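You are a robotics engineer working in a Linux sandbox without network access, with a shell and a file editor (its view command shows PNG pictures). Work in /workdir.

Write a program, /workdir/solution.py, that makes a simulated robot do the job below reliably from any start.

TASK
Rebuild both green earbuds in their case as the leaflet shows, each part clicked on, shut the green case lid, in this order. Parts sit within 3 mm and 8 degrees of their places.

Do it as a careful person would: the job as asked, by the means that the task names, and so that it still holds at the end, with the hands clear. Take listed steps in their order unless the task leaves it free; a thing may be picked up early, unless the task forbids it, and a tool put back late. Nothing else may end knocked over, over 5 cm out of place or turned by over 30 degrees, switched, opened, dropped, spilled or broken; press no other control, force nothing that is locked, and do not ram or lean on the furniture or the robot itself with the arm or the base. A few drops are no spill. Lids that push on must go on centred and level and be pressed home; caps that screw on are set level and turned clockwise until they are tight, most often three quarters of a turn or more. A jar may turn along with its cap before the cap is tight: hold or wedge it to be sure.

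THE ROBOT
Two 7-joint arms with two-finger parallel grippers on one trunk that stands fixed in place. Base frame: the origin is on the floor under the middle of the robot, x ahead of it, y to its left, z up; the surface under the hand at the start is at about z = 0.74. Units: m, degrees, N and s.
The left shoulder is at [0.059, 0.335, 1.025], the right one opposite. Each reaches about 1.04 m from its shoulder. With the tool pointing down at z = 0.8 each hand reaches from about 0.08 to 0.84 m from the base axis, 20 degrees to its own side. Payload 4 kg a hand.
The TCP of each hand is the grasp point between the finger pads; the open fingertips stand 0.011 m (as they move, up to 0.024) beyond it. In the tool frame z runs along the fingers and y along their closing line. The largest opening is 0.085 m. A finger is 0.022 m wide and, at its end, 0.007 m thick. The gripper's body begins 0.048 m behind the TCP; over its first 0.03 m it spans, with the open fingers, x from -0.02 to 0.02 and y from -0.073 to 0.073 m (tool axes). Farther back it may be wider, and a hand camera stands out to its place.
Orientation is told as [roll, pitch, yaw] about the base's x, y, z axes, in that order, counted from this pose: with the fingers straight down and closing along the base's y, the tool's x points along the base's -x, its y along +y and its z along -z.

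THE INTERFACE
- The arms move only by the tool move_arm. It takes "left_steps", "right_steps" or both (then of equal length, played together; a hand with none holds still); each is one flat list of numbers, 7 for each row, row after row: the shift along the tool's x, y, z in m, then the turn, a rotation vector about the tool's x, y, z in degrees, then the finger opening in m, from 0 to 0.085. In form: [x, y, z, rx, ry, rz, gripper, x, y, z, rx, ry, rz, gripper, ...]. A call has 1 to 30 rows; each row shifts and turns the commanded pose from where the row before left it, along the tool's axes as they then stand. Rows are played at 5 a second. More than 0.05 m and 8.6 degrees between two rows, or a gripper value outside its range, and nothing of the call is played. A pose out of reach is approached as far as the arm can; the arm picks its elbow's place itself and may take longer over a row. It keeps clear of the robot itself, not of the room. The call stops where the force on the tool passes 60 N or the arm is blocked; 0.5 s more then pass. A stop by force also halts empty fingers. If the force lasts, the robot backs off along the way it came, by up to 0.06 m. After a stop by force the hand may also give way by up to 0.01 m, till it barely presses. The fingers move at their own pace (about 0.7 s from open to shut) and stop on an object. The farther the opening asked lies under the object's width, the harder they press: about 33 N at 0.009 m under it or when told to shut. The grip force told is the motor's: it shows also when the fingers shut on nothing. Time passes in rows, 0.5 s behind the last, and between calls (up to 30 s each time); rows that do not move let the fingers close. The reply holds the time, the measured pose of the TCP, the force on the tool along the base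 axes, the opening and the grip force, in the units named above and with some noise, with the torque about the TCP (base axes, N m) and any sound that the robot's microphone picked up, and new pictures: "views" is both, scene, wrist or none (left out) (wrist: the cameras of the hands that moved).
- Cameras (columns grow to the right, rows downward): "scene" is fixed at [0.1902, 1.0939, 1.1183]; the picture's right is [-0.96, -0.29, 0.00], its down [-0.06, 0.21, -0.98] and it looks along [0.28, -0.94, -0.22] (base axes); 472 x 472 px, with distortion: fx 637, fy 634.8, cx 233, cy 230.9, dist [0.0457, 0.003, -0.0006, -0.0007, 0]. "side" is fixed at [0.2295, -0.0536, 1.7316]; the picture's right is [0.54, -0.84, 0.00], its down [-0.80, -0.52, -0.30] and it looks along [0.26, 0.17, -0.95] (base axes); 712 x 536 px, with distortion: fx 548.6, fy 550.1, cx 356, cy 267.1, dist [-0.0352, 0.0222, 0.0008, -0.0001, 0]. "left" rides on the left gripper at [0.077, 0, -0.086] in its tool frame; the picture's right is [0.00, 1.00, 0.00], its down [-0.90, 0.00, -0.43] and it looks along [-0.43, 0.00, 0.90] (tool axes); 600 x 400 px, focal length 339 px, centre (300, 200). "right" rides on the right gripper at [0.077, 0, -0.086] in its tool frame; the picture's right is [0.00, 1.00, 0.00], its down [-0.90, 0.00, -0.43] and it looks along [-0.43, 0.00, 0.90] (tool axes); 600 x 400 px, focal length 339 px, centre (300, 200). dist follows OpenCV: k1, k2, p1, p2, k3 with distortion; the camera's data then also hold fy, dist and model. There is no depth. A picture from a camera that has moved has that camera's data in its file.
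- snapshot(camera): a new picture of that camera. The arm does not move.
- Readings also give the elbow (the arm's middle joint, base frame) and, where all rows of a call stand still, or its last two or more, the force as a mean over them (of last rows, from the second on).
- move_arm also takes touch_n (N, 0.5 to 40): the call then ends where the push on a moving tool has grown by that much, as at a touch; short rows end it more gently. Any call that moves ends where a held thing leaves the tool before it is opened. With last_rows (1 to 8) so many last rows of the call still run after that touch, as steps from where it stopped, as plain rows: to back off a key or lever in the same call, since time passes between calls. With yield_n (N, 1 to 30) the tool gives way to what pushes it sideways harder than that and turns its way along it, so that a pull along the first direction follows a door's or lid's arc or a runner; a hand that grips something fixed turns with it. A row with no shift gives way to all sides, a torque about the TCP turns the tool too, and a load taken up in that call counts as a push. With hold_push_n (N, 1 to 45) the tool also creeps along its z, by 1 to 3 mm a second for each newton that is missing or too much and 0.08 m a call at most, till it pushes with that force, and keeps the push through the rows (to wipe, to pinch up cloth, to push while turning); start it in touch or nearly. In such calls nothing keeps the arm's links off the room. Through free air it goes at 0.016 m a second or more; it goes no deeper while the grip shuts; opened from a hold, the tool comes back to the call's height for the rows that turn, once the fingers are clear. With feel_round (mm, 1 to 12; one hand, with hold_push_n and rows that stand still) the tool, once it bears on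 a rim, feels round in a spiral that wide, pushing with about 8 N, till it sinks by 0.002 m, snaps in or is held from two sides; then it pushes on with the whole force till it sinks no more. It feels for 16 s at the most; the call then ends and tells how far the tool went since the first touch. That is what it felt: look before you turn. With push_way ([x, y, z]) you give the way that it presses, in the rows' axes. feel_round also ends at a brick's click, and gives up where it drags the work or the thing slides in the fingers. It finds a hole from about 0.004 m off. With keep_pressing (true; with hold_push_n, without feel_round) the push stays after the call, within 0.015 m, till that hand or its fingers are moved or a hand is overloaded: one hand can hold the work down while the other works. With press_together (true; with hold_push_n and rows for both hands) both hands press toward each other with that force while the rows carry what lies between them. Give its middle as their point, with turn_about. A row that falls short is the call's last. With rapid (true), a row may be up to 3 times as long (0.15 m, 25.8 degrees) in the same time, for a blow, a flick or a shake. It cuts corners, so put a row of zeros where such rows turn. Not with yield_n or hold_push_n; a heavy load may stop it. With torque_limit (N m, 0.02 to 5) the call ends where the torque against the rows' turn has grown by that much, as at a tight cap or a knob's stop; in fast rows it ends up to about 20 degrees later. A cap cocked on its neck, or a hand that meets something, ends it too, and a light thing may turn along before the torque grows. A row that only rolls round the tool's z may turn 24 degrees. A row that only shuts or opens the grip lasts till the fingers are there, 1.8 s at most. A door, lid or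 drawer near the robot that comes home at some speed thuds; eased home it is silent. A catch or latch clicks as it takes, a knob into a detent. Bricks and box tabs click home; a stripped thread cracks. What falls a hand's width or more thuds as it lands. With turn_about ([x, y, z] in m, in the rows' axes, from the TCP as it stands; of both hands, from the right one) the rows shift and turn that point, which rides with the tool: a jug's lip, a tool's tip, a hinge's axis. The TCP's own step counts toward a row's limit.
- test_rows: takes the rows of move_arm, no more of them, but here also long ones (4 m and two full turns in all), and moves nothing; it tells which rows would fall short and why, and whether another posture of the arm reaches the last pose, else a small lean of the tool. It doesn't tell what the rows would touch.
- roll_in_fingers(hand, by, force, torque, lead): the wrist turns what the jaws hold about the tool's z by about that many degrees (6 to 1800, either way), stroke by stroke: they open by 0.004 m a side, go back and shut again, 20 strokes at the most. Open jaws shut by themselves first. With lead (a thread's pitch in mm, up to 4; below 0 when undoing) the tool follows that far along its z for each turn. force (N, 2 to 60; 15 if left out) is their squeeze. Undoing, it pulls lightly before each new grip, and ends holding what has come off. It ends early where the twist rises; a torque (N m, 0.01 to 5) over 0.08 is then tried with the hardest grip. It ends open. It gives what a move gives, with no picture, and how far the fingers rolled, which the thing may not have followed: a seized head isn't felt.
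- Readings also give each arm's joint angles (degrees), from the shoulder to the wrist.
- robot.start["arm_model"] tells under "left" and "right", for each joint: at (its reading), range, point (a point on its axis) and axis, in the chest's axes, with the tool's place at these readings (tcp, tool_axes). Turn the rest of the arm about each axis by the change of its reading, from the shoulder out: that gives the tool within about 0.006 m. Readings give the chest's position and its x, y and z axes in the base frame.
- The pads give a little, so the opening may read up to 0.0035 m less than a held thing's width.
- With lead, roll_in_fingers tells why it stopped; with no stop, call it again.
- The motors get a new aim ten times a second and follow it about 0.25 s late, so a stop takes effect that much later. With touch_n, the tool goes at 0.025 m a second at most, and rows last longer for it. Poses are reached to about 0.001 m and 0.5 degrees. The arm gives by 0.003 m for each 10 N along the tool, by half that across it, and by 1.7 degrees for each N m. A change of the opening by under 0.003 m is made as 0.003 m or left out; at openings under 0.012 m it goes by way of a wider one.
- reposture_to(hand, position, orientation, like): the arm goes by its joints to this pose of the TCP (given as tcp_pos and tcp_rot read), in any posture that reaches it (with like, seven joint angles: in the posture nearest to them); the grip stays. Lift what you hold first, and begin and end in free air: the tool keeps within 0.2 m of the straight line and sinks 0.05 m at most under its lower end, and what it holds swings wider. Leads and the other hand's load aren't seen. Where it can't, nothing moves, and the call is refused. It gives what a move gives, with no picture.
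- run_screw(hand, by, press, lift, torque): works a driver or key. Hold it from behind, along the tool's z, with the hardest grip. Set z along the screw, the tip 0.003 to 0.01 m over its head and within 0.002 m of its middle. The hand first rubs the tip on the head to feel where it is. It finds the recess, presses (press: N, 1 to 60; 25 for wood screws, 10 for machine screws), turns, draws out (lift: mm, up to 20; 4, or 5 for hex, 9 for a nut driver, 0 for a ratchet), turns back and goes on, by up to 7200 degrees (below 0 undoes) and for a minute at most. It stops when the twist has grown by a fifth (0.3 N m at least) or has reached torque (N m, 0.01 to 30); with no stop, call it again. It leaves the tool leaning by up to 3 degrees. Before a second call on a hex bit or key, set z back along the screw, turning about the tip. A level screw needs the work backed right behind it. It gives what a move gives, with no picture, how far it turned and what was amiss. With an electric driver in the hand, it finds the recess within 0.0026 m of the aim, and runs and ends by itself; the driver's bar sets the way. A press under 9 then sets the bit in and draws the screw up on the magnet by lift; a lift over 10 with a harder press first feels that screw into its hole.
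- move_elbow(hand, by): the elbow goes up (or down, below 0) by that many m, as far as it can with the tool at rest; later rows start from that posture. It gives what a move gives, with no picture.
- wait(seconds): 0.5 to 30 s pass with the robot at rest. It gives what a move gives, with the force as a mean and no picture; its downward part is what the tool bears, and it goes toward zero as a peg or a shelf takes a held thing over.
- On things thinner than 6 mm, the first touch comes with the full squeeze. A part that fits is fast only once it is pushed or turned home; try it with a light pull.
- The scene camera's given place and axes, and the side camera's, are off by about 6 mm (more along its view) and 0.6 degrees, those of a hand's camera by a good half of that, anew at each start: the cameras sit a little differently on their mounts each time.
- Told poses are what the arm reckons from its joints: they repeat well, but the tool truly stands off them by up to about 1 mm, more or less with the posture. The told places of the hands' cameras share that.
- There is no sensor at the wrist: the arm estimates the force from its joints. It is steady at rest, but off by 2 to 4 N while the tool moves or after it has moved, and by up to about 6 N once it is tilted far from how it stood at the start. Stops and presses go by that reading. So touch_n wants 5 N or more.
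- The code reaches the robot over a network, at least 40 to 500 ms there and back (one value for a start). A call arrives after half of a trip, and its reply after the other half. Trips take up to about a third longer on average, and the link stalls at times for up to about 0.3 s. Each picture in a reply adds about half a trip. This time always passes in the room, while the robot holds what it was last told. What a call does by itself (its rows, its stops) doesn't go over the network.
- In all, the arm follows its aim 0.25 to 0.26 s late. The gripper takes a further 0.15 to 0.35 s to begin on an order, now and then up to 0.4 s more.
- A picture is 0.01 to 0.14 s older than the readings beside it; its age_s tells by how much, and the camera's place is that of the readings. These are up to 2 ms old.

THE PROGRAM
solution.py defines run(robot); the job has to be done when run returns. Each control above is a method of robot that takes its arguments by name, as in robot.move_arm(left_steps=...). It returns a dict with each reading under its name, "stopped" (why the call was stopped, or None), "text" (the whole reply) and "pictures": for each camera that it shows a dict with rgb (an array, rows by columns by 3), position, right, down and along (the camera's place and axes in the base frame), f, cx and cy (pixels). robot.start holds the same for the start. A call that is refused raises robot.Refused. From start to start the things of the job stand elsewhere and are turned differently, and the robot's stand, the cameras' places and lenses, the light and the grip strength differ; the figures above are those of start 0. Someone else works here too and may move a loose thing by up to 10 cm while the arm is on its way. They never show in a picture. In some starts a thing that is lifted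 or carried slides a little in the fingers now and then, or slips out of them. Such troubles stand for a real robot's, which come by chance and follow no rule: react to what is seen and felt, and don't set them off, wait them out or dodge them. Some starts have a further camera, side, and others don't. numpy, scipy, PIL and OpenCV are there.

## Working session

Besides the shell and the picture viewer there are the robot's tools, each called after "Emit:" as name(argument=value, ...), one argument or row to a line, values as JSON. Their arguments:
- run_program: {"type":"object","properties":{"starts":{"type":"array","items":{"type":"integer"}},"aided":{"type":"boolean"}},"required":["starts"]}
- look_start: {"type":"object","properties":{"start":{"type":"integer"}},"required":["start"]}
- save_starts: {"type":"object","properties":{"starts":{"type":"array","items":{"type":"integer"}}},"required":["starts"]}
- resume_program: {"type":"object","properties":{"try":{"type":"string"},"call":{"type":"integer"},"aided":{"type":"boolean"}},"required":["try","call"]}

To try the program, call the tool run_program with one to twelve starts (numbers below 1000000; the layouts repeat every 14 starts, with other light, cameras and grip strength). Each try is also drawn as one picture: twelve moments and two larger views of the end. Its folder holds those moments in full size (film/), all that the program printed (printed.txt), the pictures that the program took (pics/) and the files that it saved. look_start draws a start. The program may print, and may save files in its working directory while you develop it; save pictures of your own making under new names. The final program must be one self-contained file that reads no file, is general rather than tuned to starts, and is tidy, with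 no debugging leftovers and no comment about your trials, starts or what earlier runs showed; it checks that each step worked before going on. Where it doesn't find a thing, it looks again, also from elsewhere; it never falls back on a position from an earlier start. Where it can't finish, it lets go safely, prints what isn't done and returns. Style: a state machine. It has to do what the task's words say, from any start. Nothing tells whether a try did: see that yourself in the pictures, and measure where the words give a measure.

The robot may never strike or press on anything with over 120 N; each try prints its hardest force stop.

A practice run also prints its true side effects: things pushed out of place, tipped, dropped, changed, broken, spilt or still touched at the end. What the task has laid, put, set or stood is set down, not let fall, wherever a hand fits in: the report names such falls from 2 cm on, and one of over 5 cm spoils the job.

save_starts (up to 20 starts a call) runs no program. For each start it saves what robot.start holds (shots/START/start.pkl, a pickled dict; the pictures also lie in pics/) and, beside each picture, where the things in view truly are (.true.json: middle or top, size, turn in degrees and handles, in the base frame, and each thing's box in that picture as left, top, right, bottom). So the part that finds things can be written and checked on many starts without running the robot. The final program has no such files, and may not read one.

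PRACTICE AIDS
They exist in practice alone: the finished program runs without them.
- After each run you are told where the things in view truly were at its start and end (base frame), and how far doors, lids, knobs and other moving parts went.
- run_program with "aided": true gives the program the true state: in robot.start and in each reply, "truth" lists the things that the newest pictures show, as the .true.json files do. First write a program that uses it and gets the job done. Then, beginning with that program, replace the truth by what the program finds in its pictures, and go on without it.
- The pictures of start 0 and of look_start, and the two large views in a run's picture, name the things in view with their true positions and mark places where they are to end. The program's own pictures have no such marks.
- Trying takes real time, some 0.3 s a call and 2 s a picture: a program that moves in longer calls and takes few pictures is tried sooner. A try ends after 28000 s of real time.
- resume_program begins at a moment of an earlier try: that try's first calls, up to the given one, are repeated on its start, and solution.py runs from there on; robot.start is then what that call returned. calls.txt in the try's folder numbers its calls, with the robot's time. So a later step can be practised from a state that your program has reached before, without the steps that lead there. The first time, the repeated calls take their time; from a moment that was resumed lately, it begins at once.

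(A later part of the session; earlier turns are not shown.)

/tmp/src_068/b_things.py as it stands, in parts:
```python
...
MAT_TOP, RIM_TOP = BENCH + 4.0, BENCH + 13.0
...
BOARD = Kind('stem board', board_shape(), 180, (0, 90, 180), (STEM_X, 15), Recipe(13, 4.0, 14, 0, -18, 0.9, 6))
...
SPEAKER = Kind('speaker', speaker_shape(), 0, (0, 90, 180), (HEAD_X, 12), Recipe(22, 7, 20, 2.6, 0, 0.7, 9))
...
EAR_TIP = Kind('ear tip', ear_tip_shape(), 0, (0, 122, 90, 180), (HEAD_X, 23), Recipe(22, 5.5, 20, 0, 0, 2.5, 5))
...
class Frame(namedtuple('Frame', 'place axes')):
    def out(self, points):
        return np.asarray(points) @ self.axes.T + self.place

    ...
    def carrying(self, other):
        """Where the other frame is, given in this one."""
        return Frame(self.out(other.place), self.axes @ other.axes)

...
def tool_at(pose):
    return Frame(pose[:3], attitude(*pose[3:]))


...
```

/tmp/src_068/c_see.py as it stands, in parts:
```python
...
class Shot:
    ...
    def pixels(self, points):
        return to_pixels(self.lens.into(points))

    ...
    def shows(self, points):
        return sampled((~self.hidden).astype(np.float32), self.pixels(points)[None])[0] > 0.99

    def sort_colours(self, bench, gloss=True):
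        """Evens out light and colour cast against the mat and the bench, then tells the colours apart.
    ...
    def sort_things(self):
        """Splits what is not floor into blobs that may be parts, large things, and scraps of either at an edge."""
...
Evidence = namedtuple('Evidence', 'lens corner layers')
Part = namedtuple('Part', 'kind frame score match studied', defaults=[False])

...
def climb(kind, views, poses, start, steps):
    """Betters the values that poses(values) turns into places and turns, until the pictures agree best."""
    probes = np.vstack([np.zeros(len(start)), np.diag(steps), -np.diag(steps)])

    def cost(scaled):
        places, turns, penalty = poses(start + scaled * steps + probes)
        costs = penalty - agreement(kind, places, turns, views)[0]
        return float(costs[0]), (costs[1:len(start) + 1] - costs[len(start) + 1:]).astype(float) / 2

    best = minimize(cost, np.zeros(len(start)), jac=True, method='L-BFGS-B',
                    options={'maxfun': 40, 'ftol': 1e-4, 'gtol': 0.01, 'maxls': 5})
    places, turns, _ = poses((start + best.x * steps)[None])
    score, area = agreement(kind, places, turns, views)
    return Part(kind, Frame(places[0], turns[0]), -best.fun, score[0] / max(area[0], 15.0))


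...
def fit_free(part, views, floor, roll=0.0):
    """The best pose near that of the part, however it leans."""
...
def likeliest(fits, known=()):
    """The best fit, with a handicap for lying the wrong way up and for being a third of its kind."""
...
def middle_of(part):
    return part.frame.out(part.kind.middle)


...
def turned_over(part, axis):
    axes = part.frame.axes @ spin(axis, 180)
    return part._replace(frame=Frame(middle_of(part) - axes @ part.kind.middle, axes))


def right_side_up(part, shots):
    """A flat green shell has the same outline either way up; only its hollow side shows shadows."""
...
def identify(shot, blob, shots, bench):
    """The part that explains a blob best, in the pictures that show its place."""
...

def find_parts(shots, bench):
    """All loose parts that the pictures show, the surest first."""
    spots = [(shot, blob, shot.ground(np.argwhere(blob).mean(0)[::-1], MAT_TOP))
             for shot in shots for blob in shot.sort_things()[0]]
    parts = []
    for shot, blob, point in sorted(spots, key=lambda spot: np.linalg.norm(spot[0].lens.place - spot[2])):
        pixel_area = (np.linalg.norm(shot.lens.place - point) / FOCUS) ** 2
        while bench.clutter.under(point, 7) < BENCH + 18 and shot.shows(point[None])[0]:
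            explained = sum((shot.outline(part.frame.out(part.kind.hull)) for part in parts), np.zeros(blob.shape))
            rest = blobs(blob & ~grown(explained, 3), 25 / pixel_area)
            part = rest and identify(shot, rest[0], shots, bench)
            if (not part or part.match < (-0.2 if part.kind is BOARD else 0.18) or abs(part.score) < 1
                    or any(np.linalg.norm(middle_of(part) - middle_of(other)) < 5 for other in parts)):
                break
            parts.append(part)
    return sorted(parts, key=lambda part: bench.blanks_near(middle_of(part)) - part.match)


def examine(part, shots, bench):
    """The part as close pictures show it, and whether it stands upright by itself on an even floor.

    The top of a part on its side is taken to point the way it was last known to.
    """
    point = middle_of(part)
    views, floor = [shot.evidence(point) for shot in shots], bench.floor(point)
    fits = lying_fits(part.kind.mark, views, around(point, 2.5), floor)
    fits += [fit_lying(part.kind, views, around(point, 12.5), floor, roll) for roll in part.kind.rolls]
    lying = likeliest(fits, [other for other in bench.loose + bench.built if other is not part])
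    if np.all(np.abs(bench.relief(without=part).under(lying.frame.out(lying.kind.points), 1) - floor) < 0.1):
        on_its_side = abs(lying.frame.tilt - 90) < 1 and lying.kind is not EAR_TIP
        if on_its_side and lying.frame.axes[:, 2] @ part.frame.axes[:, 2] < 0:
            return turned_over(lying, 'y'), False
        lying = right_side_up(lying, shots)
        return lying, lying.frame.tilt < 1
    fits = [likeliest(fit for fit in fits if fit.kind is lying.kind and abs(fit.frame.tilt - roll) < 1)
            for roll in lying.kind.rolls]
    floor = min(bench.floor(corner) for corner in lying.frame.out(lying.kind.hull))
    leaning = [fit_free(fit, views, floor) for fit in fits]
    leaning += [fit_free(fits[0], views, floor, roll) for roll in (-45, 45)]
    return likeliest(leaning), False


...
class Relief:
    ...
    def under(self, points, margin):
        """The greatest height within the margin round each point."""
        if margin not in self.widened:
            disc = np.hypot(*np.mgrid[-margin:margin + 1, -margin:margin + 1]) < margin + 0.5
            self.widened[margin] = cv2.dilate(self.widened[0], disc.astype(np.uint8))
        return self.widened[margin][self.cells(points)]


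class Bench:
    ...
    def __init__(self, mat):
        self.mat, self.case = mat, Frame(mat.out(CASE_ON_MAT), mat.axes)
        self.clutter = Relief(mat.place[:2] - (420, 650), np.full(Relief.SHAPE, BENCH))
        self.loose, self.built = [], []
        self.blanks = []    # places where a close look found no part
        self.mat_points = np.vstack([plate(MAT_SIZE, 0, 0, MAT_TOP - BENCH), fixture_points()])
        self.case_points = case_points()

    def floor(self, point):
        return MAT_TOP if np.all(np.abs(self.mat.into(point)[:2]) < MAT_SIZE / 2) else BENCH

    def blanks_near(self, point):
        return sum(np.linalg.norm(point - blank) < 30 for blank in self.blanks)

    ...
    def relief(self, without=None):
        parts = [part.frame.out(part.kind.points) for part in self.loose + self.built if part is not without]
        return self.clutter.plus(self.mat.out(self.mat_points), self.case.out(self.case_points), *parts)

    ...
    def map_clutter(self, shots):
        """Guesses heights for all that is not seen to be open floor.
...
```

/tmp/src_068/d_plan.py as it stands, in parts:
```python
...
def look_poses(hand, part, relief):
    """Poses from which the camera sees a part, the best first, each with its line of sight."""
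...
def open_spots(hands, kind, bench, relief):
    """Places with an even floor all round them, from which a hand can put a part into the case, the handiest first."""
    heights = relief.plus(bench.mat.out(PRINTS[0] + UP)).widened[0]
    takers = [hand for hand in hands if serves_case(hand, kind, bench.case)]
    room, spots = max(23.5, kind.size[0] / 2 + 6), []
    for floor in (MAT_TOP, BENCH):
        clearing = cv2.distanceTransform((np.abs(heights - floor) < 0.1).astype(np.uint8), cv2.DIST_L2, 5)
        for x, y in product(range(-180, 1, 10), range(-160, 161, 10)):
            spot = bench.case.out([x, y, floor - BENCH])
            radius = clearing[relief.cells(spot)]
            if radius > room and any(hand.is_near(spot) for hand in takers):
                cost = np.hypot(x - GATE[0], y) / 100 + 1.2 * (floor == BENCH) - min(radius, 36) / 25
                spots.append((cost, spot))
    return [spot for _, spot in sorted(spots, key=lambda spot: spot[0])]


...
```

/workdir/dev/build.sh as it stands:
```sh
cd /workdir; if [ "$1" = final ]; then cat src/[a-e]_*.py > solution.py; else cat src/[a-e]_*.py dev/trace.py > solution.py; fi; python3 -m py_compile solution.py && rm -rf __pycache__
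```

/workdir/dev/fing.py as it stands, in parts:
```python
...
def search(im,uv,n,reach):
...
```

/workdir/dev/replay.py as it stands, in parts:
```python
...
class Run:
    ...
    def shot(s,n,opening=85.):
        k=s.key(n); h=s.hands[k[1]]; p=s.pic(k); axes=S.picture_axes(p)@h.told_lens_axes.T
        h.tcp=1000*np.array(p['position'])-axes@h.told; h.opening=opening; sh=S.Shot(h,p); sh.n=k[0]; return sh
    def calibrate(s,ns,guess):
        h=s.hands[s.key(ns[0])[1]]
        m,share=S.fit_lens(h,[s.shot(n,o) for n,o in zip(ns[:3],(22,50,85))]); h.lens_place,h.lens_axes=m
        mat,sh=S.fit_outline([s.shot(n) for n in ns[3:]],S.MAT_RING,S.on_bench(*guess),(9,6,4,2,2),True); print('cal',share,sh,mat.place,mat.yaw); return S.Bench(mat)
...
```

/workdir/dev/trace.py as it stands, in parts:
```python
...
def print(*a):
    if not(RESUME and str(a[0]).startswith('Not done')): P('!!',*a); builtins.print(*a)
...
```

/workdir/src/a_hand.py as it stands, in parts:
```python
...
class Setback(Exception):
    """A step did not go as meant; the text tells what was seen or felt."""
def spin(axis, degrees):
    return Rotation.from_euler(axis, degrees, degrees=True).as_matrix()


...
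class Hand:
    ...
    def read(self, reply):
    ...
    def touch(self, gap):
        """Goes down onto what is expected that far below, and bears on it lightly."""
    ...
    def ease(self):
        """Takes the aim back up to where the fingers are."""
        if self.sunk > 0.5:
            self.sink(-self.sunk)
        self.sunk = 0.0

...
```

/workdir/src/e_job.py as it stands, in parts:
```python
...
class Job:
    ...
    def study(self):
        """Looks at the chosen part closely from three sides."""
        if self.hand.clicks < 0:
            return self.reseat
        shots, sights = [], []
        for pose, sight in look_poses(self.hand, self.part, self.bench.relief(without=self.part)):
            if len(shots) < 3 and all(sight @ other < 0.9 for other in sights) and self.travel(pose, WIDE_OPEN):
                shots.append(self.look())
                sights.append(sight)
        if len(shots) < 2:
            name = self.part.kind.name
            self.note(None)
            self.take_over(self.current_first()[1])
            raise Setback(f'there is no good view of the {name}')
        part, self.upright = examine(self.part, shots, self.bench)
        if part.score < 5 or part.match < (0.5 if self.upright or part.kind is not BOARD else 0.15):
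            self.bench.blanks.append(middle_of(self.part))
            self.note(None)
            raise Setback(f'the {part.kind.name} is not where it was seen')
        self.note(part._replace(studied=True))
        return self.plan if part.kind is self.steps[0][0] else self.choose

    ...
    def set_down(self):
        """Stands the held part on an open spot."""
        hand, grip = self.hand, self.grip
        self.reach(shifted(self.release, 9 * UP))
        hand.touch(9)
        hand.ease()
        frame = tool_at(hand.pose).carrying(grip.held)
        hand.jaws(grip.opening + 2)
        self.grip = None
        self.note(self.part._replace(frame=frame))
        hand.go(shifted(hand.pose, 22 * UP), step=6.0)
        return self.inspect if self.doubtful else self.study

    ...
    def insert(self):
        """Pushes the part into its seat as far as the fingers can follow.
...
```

View /workdir/v/a.png

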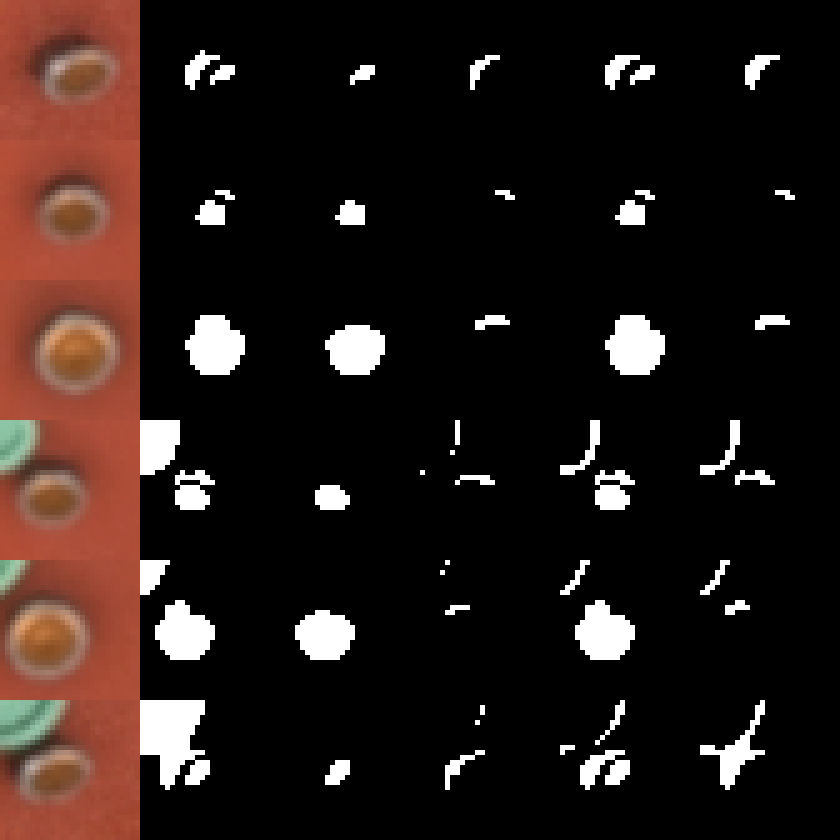

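```bash
cd /workdir && cp -r src /tmp/src_069 && cat > /tmp/e.py <<'EOF'
import sys; sys.path.insert(0,'dev'); from sub import sub
sub('src/c_see.py',
"Part = namedtuple('Part', 'kind frame score match studied', defaults=[False])",
"Part = namedtuple('Part', 'kind frame score match area studied', defaults=[0.0, False])",
"score[0] / max(area[0], 15.0))", "score[0] / max(area[0], 15.0), area[0])",
"""def find_parts(shots, bench):""", """def is_worth_a_look(part, bench):
    \"\"\"Whether a fit from afar may be a part. A board's thin blue, and a speaker's rim on the mat, blur away.\"\"\"
    faint = part.kind is BOARD or part.kind is SPEAKER and bench.floor(middle_of(part)) == MAT_TOP
    return part.area > 15 and part.match > -0.3 if faint else part.score > 1 and part.match > 0.18


def find_parts(shots, bench):""",
"""            if (not part or part.match < (-0.2 if part.kind is BOARD else 0.18) or abs(part.score) < 1
""", """            if (not part or not is_worth_a_look(part, bench)
""")
EOF
python3 /tmp/e.py && cat > /tmp/t.py <<'EOF'
import sys; sys.path.insert(0,'/workdir/dev'); from replay import *
from multiprocessing import Pool
cv2.setNumThreads(1)
CASE={200:(558,80),201:(608,30),202:(608,-70),203:(558,80),204:(558,-120),205:(558,80),206:(608,-70),207:(558,-20),208:(558,-20),209:(608,-70),210:(608,30),211:(558,-120)}
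def one(s):
    r=Run(f'069_start{s}'); ks=[k[0] for k in r.order][2:]; pos=[np.array(r.pic(k)['position']) for k in ks[:45]]
    st=[i for i in range(2,30) if np.abs(pos[i]-pos[i+1]).max()<.003 and np.abs(pos[i]-pos[i+2]).max()<.003]
    g=(CASE[s][0]-15,CASE[s][1],0); import io,contextlib
    with contextlib.redirect_stdout(io.StringIO()): b=[r.calibrate(ks[i:i+6],g) for i in st[:2]][-1]
    ns=[]
    for i in range(st[1]+6,45):
        if pos[i][2]<0.97: break
        ns.append(ks[i])
    shots=[r.shot(n).sort_colours(b) for n in ns]; b.map_clutter(shots)
    new=S.find_parts(shots,b); f=S.is_worth_a_look
    S.is_worth_a_look=lambda p,b: not(p.match<(-0.2 if p.kind is S.BOARD else 0.18) or abs(p.score)<1); old=S.find_parts(shots,b); S.is_worth_a_look=f
    d=lambda A,B:'; '.join(pt(p)+f' a{p.area:.0f}' for p in A if all(np.linalg.norm(S.middle_of(p)-S.middle_of(q))>1 for q in B))
    return f"{s} {len(ns)} old {len(old)} new {len(new)} + {d(new,old)} - {d(old,new)} | "+' '.join(f'{p.kind.name[-5:]}{p.match:.1f}/{p.area:.0f}' for p in new if p.match<0.55)
with Pool(4) as p:
    for l in p.map(one,CASE): print(l)
EOF
nproc; time OMP_NUM_THREADS=1 timeout 400 python3 /tmp/t.py
python3 - <<'EOF'
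import glob,re,numpy as np
ds=[]
for f in glob.glob('/workdir/runs/06*/log.txt'):
    rel=None; L=open(f).read().split('\n')
    for i,l in enumerate(L):
        if l.startswith('    grip'):
            m=re.search(r'-> \[(.*?)\]',l); rel=m and float(m.group(1).split()[2])
        if l.startswith('put_aside'): rel=None
        if l.startswith('set_down') and rel is not None:
            t=[x for x in L[i+1:i+3] if x.startswith('    touch')]
            if t: ds.append((round(float(re.search(r'\[(.*?)\]',t[0]).group(1).split()[2])-rel,1),' '.join(l.split()[2:4])))
a=np.array([d[0] for d in ds]); print(len(a),np.percentile(a,[1,10,50,90,97,100])); print(sorted(ds)[-12:])
EOF
```

```text
2
200 9 old 14 new 14 +  -  | board0.5/47 board0.3/61
201 9 old 14 new 14 +  -  | ttery0.5/65 board0.2/63 board0.1/68
202 9 old 14 new 14 +  -  | board0.4/70 board0.3/58
203 9 old 14 new 14 +  -  | eaker0.5/70 eaker0.4/64 board0.3/65 board0.3/61
204 9 old 14 new 14 +  -  | board0.1/74 board0.1/59
205 9 old 14 new 14 +  -  | board0.3/65 board0.2/68
206 9 old 14 new 14 +  -  | board0.5/68 board0.3/51
207 9 old 14 new 14 +  -  | eaker0.5/63 board0.3/69 board0.1/62
208 9 old 14 new 14 +  -  | board0.4/61 board0.3/59
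209 9 old 14 new 15 + speaker [564.6  83.  747.2] y-0 t0 s-0.1 m-0.00 a62 -  | eaker0.5/90 board0.3/63 board0.2/68 eaker-0.0/62
210 9 old 13 new 13 +  -  | board0.3/66
211 9 old 14 new 14 +  -  | eaker0.3/69 board0.2/58 board0.2/32
198 [-7.    -2.93  -0.5    0.33   2.709  8.8  ]
[(1.1, 'dome call'), (1.1, 'stem lid'), (1.1, 'stick battery'), (1.6, 'stem board'), (2.4, 'stem board'), (2.7, 'stem board'), (2.8, 'stem board'), (3.1, 'earbud body'), (3.2, 'stem board'), (3.6, 'stick battery'), (3.8, 'stem board'), (8.8, 'stick battery')]
real	0m59.742s
user	1m56.419s
sys	0m1.119s
```

```bash
cd /workdir && cat > /tmp/e.py <<'EOF'
import sys; sys.path.insert(0,'dev'); from sub import sub
sub('src/c_see.py',
"self.blanks = []    # places where a close look found no part", "self.blanks = []    # places that turned out not to be as they looked",
"""def examine(part, shots, bench):""", """def is_convincing(part, upright, bench):
    \"\"\"Whether a close fit is good enough. Less will do where something shows again and again, above all on the mat.\"\"\"
    point = middle_of(part)
    looks = bench.blanks_near(point)
    share = 0.5 ** looks if bench.floor(point) == MAT_TOP else max(0.85 ** looks, 0.6)
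    return part.score > 5 * share and part.match > share * (0.15 if part.kind is BOARD and not upright else 0.5)


def examine(part, shots, bench):""")
sub('src/d_plan.py',
"""                spots.append((cost, spot))""", """                spots.append((cost + 3 * bench.blanks_near(spot), spot))""")
sub('src/e_job.py',
"""        \"\"\"Looks at the chosen part closely from three sides.\"\"\"
""", """        \"\"\"Looks at the chosen part closely from three sides; from other ones if that has failed before.\"\"\"
""",
"""        shots, sights = [], []
        for pose, sight in look_poses(self.hand, self.part, self.bench.relief(without=self.part)):
""", """        shots, sights = [], []
        views = look_poses(self.hand, self.part, self.bench.relief(without=self.part))
        if self.bench.blanks_near(middle_of(self.part)):
            views.sort(key=lambda view: self.chance.random() < 0.5)
        for pose, sight in views:
""",
"if part.score < 5 or part.match < (0.5 if self.upright or part.kind is not BOARD else 0.15):", "if not is_convincing(part, self.upright, self.bench):",
"""        hand.touch(9)
        hand.ease()
        frame = tool_at(hand.pose).carrying(grip.held)
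""", """        hand.touch(9)
        hand.ease()
        frame = tool_at(hand.pose).carrying(grip.held)
        if hand.pose[2] > self.release[2] + 4 and not self.doubtful:
            self.bench.blanks.append(frame.place)
            raise Setback(f'the {self.part.kind.name} touches down too early')
""")
EOF
python3 /tmp/e.py; awk 'length>120' src/*.py; cat > /tmp/t.py <<'EOF'
import sys; sys.path.insert(0,'/workdir/dev'); from replay import *
r=Run('069_start209'); ks=[k[0] for k in r.order]
b=r.calibrate(ks[5:11],(593,-70,0)); b2=r.calibrate(ks[11:17],(593,-70,0))
part=S.Part(S.SPEAKER,S.Frame(np.array([565.,83,744]),np.eye(3)),1,1)
for ns,bb in (([91],b),([200],b),([244,247,251],b2)):
    p,up=S.examine(part,[r.shot(n).sort_colours(bb) for n in ns],bb); print(ns,pt(p),up,S.is_convincing(p,up,bb))
r=Run('069_start210'); ks=[k[0] for k in r.order]
b=r.calibrate([11,14,18,20,23,25],(591,30,0)); b2=r.calibrate([33,37,40,43,45,48],(591,30,0))
P=np.array([541.,151,747]); ns=[k for k in ks if 50<k<86]; shots=[r.shot(n).sort_colours(b) for n in ns]; b.map_clutter(shots)
for sh in shots:
    if sh.shows(P[None])[0]:
        c=sh.pixels(P).astype(int); w=np.s_[max(c[1]-14,0):c[1]+14,max(c[0]-14,0):c[0]+14]
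        bl=[x for x in sh.sort_things()[0] if x[w].any()]
        print(sh.n,np.linalg.norm(sh.lens.place-P).round(),sh.things[w].sum(),[x.sum() for x in bl],[(pt(q)+f' {q.area}' if (q:=S.identify(sh,x,shots,b)) else None) for x in bl])
for ns in ([584,587,591],[687,690,693],[788,791,795],[890,893,896]):
  for dx in (0,3):
    part=S.Part(S.BOARD,S.Frame(np.array([540.+dx,151,744]),S.spin('z',90)),1,1)
    p,up=S.examine(part,[r.shot(n).sort_colours(b) for n in ns],b); print(ns,pt(p),up)
EOF
timeout 300 python3 /tmp/t.py
```

```text
cal 0.9144144144144144 0.7460674157303371 [591.1 -70.6 740. ] 0.07213827370304114
cal 0.9324324324324325 0.6314606741573033 [591.2 -71.2 740. ] -0.046462622367279806
[91] speaker [566.4  83.7 747.2] y0 t0 s80.8 m1.00 True True
[200] speaker [567.4  79.4 747.2] y0 t0 s81.8 m1.00 True True
[244, 247, 251] speaker [567.2  79.  747.2] y0 t0 s72.0 m0.89 True True
cal 0.9819819819819819 0.44543429844098 [591.4  29.5 740. ] -0.04755785671201016
cal 0.8783783783783784 0.6742081447963801 [591.4  31.7 740. ] 0.1360076676557983
51 398.0 15 [] []
55 351.0 26 [] []
75 324.0 29 [np.int64(29)] ['stem board [540.2 152.4 747. ] y88 t90 s-13.2 m-0.34 38.34067153930664']
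78 263.0 73 [np.int64(73)] ['stem board [540.2 152.4 747. ] y88 t90 s-13.2 m-0.34 38.34067153930664']
[584, 587, 591] stem board [540.6 151.1 746.9] y-93 t118 s11.1 m0.30 False
[584, 587, 591] stem board [540.7 151.2 747. ] y87 t90 s-1.1 m-0.03 False
[687, 690, 693] stem board [540.8 151.3 746.6] y-94 t118 s14.5 m0.38 False
[687, 690, 693] stem board [540.8 151.5 747. ] y86 t90 s1.6 m0.04 False
[788, 791, 795] stem board [540.5 151.3 746.8] y-93 t117 s11.3 m0.31 False
[788, 791, 795] stem board [540.7 151.4 747. ] y88 t90 s-0.2 m-0.01 False
[890, 893, 896] stem board [540.7 151.2 746.6] y-93 t117 s10.3 m0.28 False
[890, 893, 896] stem board [540.8 151.4 747. ] y87 t90 s-1.9 m-0.04 False
```

```bash
cd /workdir && cat > /tmp/e.py <<'EOF'
import sys; sys.path.insert(0,'dev'); from sub import sub
sub('src/c_see.py',
"""    faint = part.kind is BOARD or part.kind is SPEAKER and bench.floor(middle_of(part)) == MAT_TOP
    return part.area > 15 and part.match > -0.3 if faint else part.score > 1 and part.match > 0.18
""", """    least = {BOARD: -0.5, SPEAKER: -0.3} if bench.floor(middle_of(part)) == MAT_TOP else {BOARD: -0.2}
    return part.match > least.get(part.kind, 0.18) and (part.area > 15 or part.score > 1)
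""",
"""    if np.all(np.abs(bench.relief(without=part).under(lying.frame.out(lying.kind.points), 1) - floor) < 0.1):
        on_its_side = abs(lying.frame.tilt - 90) < 1 and lying.kind is not EAR_TIP
        if on_its_side and lying.frame.axes[:, 2] @ part.frame.axes[:, 2] < 0:
            return turned_over(lying, 'y'), False
        lying = right_side_up(lying, shots)
        return lying, lying.frame.tilt < 1
    fits = [likeliest(fit for fit in fits if fit.kind is lying.kind and abs(fit.frame.tilt - roll) < 1)
            for roll in lying.kind.rolls]
    floor = min(bench.floor(corner) for corner in lying.frame.out(lying.kind.hull))
    leaning = [fit_free(fit, views, floor) for fit in fits]
    leaning += [fit_free(fits[0], views, floor, roll) for roll in (-45, 45)]
    return likeliest(leaning), False
""", """    is_free = np.all(np.abs(bench.relief(without=part).under(lying.frame.out(lying.kind.points), 1) - floor) < 0.1)
    if not is_free or lying.match < 0.5:
        leaning = fit_leaning(lying, fits, views, bench)
        if not is_free or leaning.match > lying.match + 0.2:
            return leaning, False
    on_its_side = abs(lying.frame.tilt - 90) < 1 and lying.kind is not EAR_TIP
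    if on_its_side and lying.frame.axes[:, 2] @ part.frame.axes[:, 2] < 0:
        return turned_over(lying, 'y'), False
    lying = right_side_up(lying, shots)
    return lying, lying.frame.tilt < 1
""",
"""def examine(part, shots, bench):""", """def fit_leaning(lying, fits, views, bench):
    \"\"\"The best pose at any lean, starting from the best lying ones of that kind.\"\"\"
    fits = [likeliest(fit for fit in fits if fit.kind is lying.kind and abs(fit.frame.tilt - roll) < 1)
            for roll in lying.kind.rolls]
    floor = min(bench.floor(corner) for corner in lying.frame.out(lying.kind.hull))
    starts = [(fit, 0) for fit in fits] + [(fits[0], roll) for roll in (-45, 45)]
    return likeliest(fit_free(fit, views, floor, roll) for fit, roll in starts)


def examine(part, shots, bench):""")
EOF
python3 /tmp/e.py; awk 'length>120' src/*.py; cat > /tmp/t.py <<'EOF'
import sys; sys.path.insert(0,'/workdir/dev'); from replay import *
r=Run('069_start210'); ks=[k[0] for k in r.order]
b=r.calibrate([11,14,18,20,23,25],(591,30,0)); b2=r.calibrate([33,37,40,43,45,48],(591,30,0))
for ns in ([584,587,591],[687,690,693],[890,893,896],[1510,1513,1517]):
  for dx in (0,1.5,3):
    part=S.Part(S.BOARD,S.Frame(np.array([540.+dx,151,744]),S.spin('z',90)),1,1)
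    p,up=S.examine(part,[r.shot(n).sort_colours(b) for n in ns],b); print(ns,pt(p),up,p.frame.axes[:,2].round(2))
EOF
timeout 300 python3 /tmp/t.py
```

```text
cal 0.9819819819819819 0.44543429844098 [591.4  29.5 740. ] -0.04755785671201016
cal 0.8783783783783784 0.6742081447963801 [591.4  31.7 740. ] 0.1360076676557983
[584, 587, 591] stem board [540.6 151.1 746.9] y-93 t118 s11.1 m0.30 False [-0.9  0.1 -0.5]
[584, 587, 591] stem board [541.1 150.9 747.9] y87 t63 s14.3 m0.38 False [ 0.9 -0.1  0.5]
[584, 587, 591] stem board [541.1 150.9 747.8] y87 t63 s14.4 m0.38 False [ 0.9 -0.1  0.5]
[687, 690, 693] stem board [540.8 151.3 746.6] y-94 t118 s14.5 m0.38 False [-0.9  0.1 -0.5]
[687, 690, 693] stem board [541.3 151.2 747.6] y87 t63 s16.6 m0.44 False [ 0.9 -0.1  0.5]
[687, 690, 693] stem board [541.3 151.2 747.6] y87 t63 s16.6 m0.44 False [ 0.9 -0.1  0.5]
[890, 893, 896] stem board [540.7 151.2 746.6] y-93 t117 s10.3 m0.28 False [-0.9  0.1 -0.5]
[890, 893, 896] stem board [541.2 151.2 747.4] y87 t64 s12.3 m0.33 False [ 0.9 -0.1  0.4]
[890, 893, 896] stem board [541.2 151.2 747.4] y87 t64 s12.3 m0.33 False [ 0.9 -0.1  0.5]
[1510, 1513, 1517] stem board [541.6 149.3 745.1] y91 t0 s30.8 m0.38 True [0. 0. 1.]
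[1510, 1513, 1517] stem board [541.5 149.3 745.1] y90 t0 s30.8 m0.38 True [0. 0. 1.]
[1510, 1513, 1517] stem board [541.5 149.3 745.1] y91 t0 s30.9 m0.38 True [0. 0. 1.]
```

```bash
cd /workdir && cat > /tmp/t2.py <<'EOF'
import sys; sys.path.insert(0,'/workdir/dev'); from replay import *
from multiprocessing import Pool
cv2.setNumThreads(1)
CASE={200:(558,80),201:(608,30),202:(608,-70),203:(558,80),204:(558,-120),205:(558,80),206:(608,-70),207:(558,-20),208:(558,-20),209:(608,-70),210:(608,30),211:(558,-120)}
def one(s):
    r=Run(f'069_start{s}'); ks=[k[0] for k in r.order][2:]; pos=[np.array(r.pic(k)['position']) for k in ks[:45]]
    st=[i for i in range(2,30) if np.abs(pos[i]-pos[i+1]).max()<.003 and np.abs(pos[i]-pos[i+2]).max()<.003]
    g=(CASE[s][0]-15,CASE[s][1],0); import io,contextlib
    with contextlib.redirect_stdout(io.StringIO()): b=[r.calibrate(ks[i:i+6],g) for i in st[:2]][-1]
    ns=[]
    for i in range(st[1]+6,45):
        if pos[i][2]<0.97: break
        ns.append(ks[i])
    shots=[r.shot(n).sort_colours(b) for n in ns]; b.map_clutter(shots)
    new=S.find_parts(shots,b)
    return f"{s} {len(ns)} new {len(new)} | "+' '.join(f'{p.kind.name[-5:]}{p.match:.1f}/{p.area:.0f}' for p in new if p.match<0.55)
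with Pool(2) as p:
    for l in p.map(one,CASE): print(l)
EOF
OMP_NUM_THREADS=1 timeout 400 python3 /tmp/t2.py; sh dev/build.sh final && python3 -c "import solution; print('ok')" && awk 'length>120' solution.py; cp solution.py dev/solution_070.py
```

```text
200 9 new 14 | board0.5/47 board0.3/61
201 9 new 14 | ttery0.5/65 board0.2/63 board0.1/68
202 9 new 14 | board0.4/70 board0.3/58
203 9 new 14 | eaker0.5/70 eaker0.4/64 board0.3/65 board0.3/61
204 9 new 14 | board0.1/74 board0.1/59
205 9 new 14 | board0.3/65 board0.2/68
206 9 new 14 | board0.5/68 board0.3/51
207 9 new 14 | eaker0.5/63 board0.3/69 board0.1/62
208 9 new 14 | board0.4/61 board0.3/59
209 9 new 15 | eaker0.5/90 board0.3/63 board0.2/68 eaker-0.0/62
210 9 new 14 | board0.3/66 board-0.3/38
211 9 new 14 | eaker0.3/69 board0.2/58 board0.2/32
ok
```

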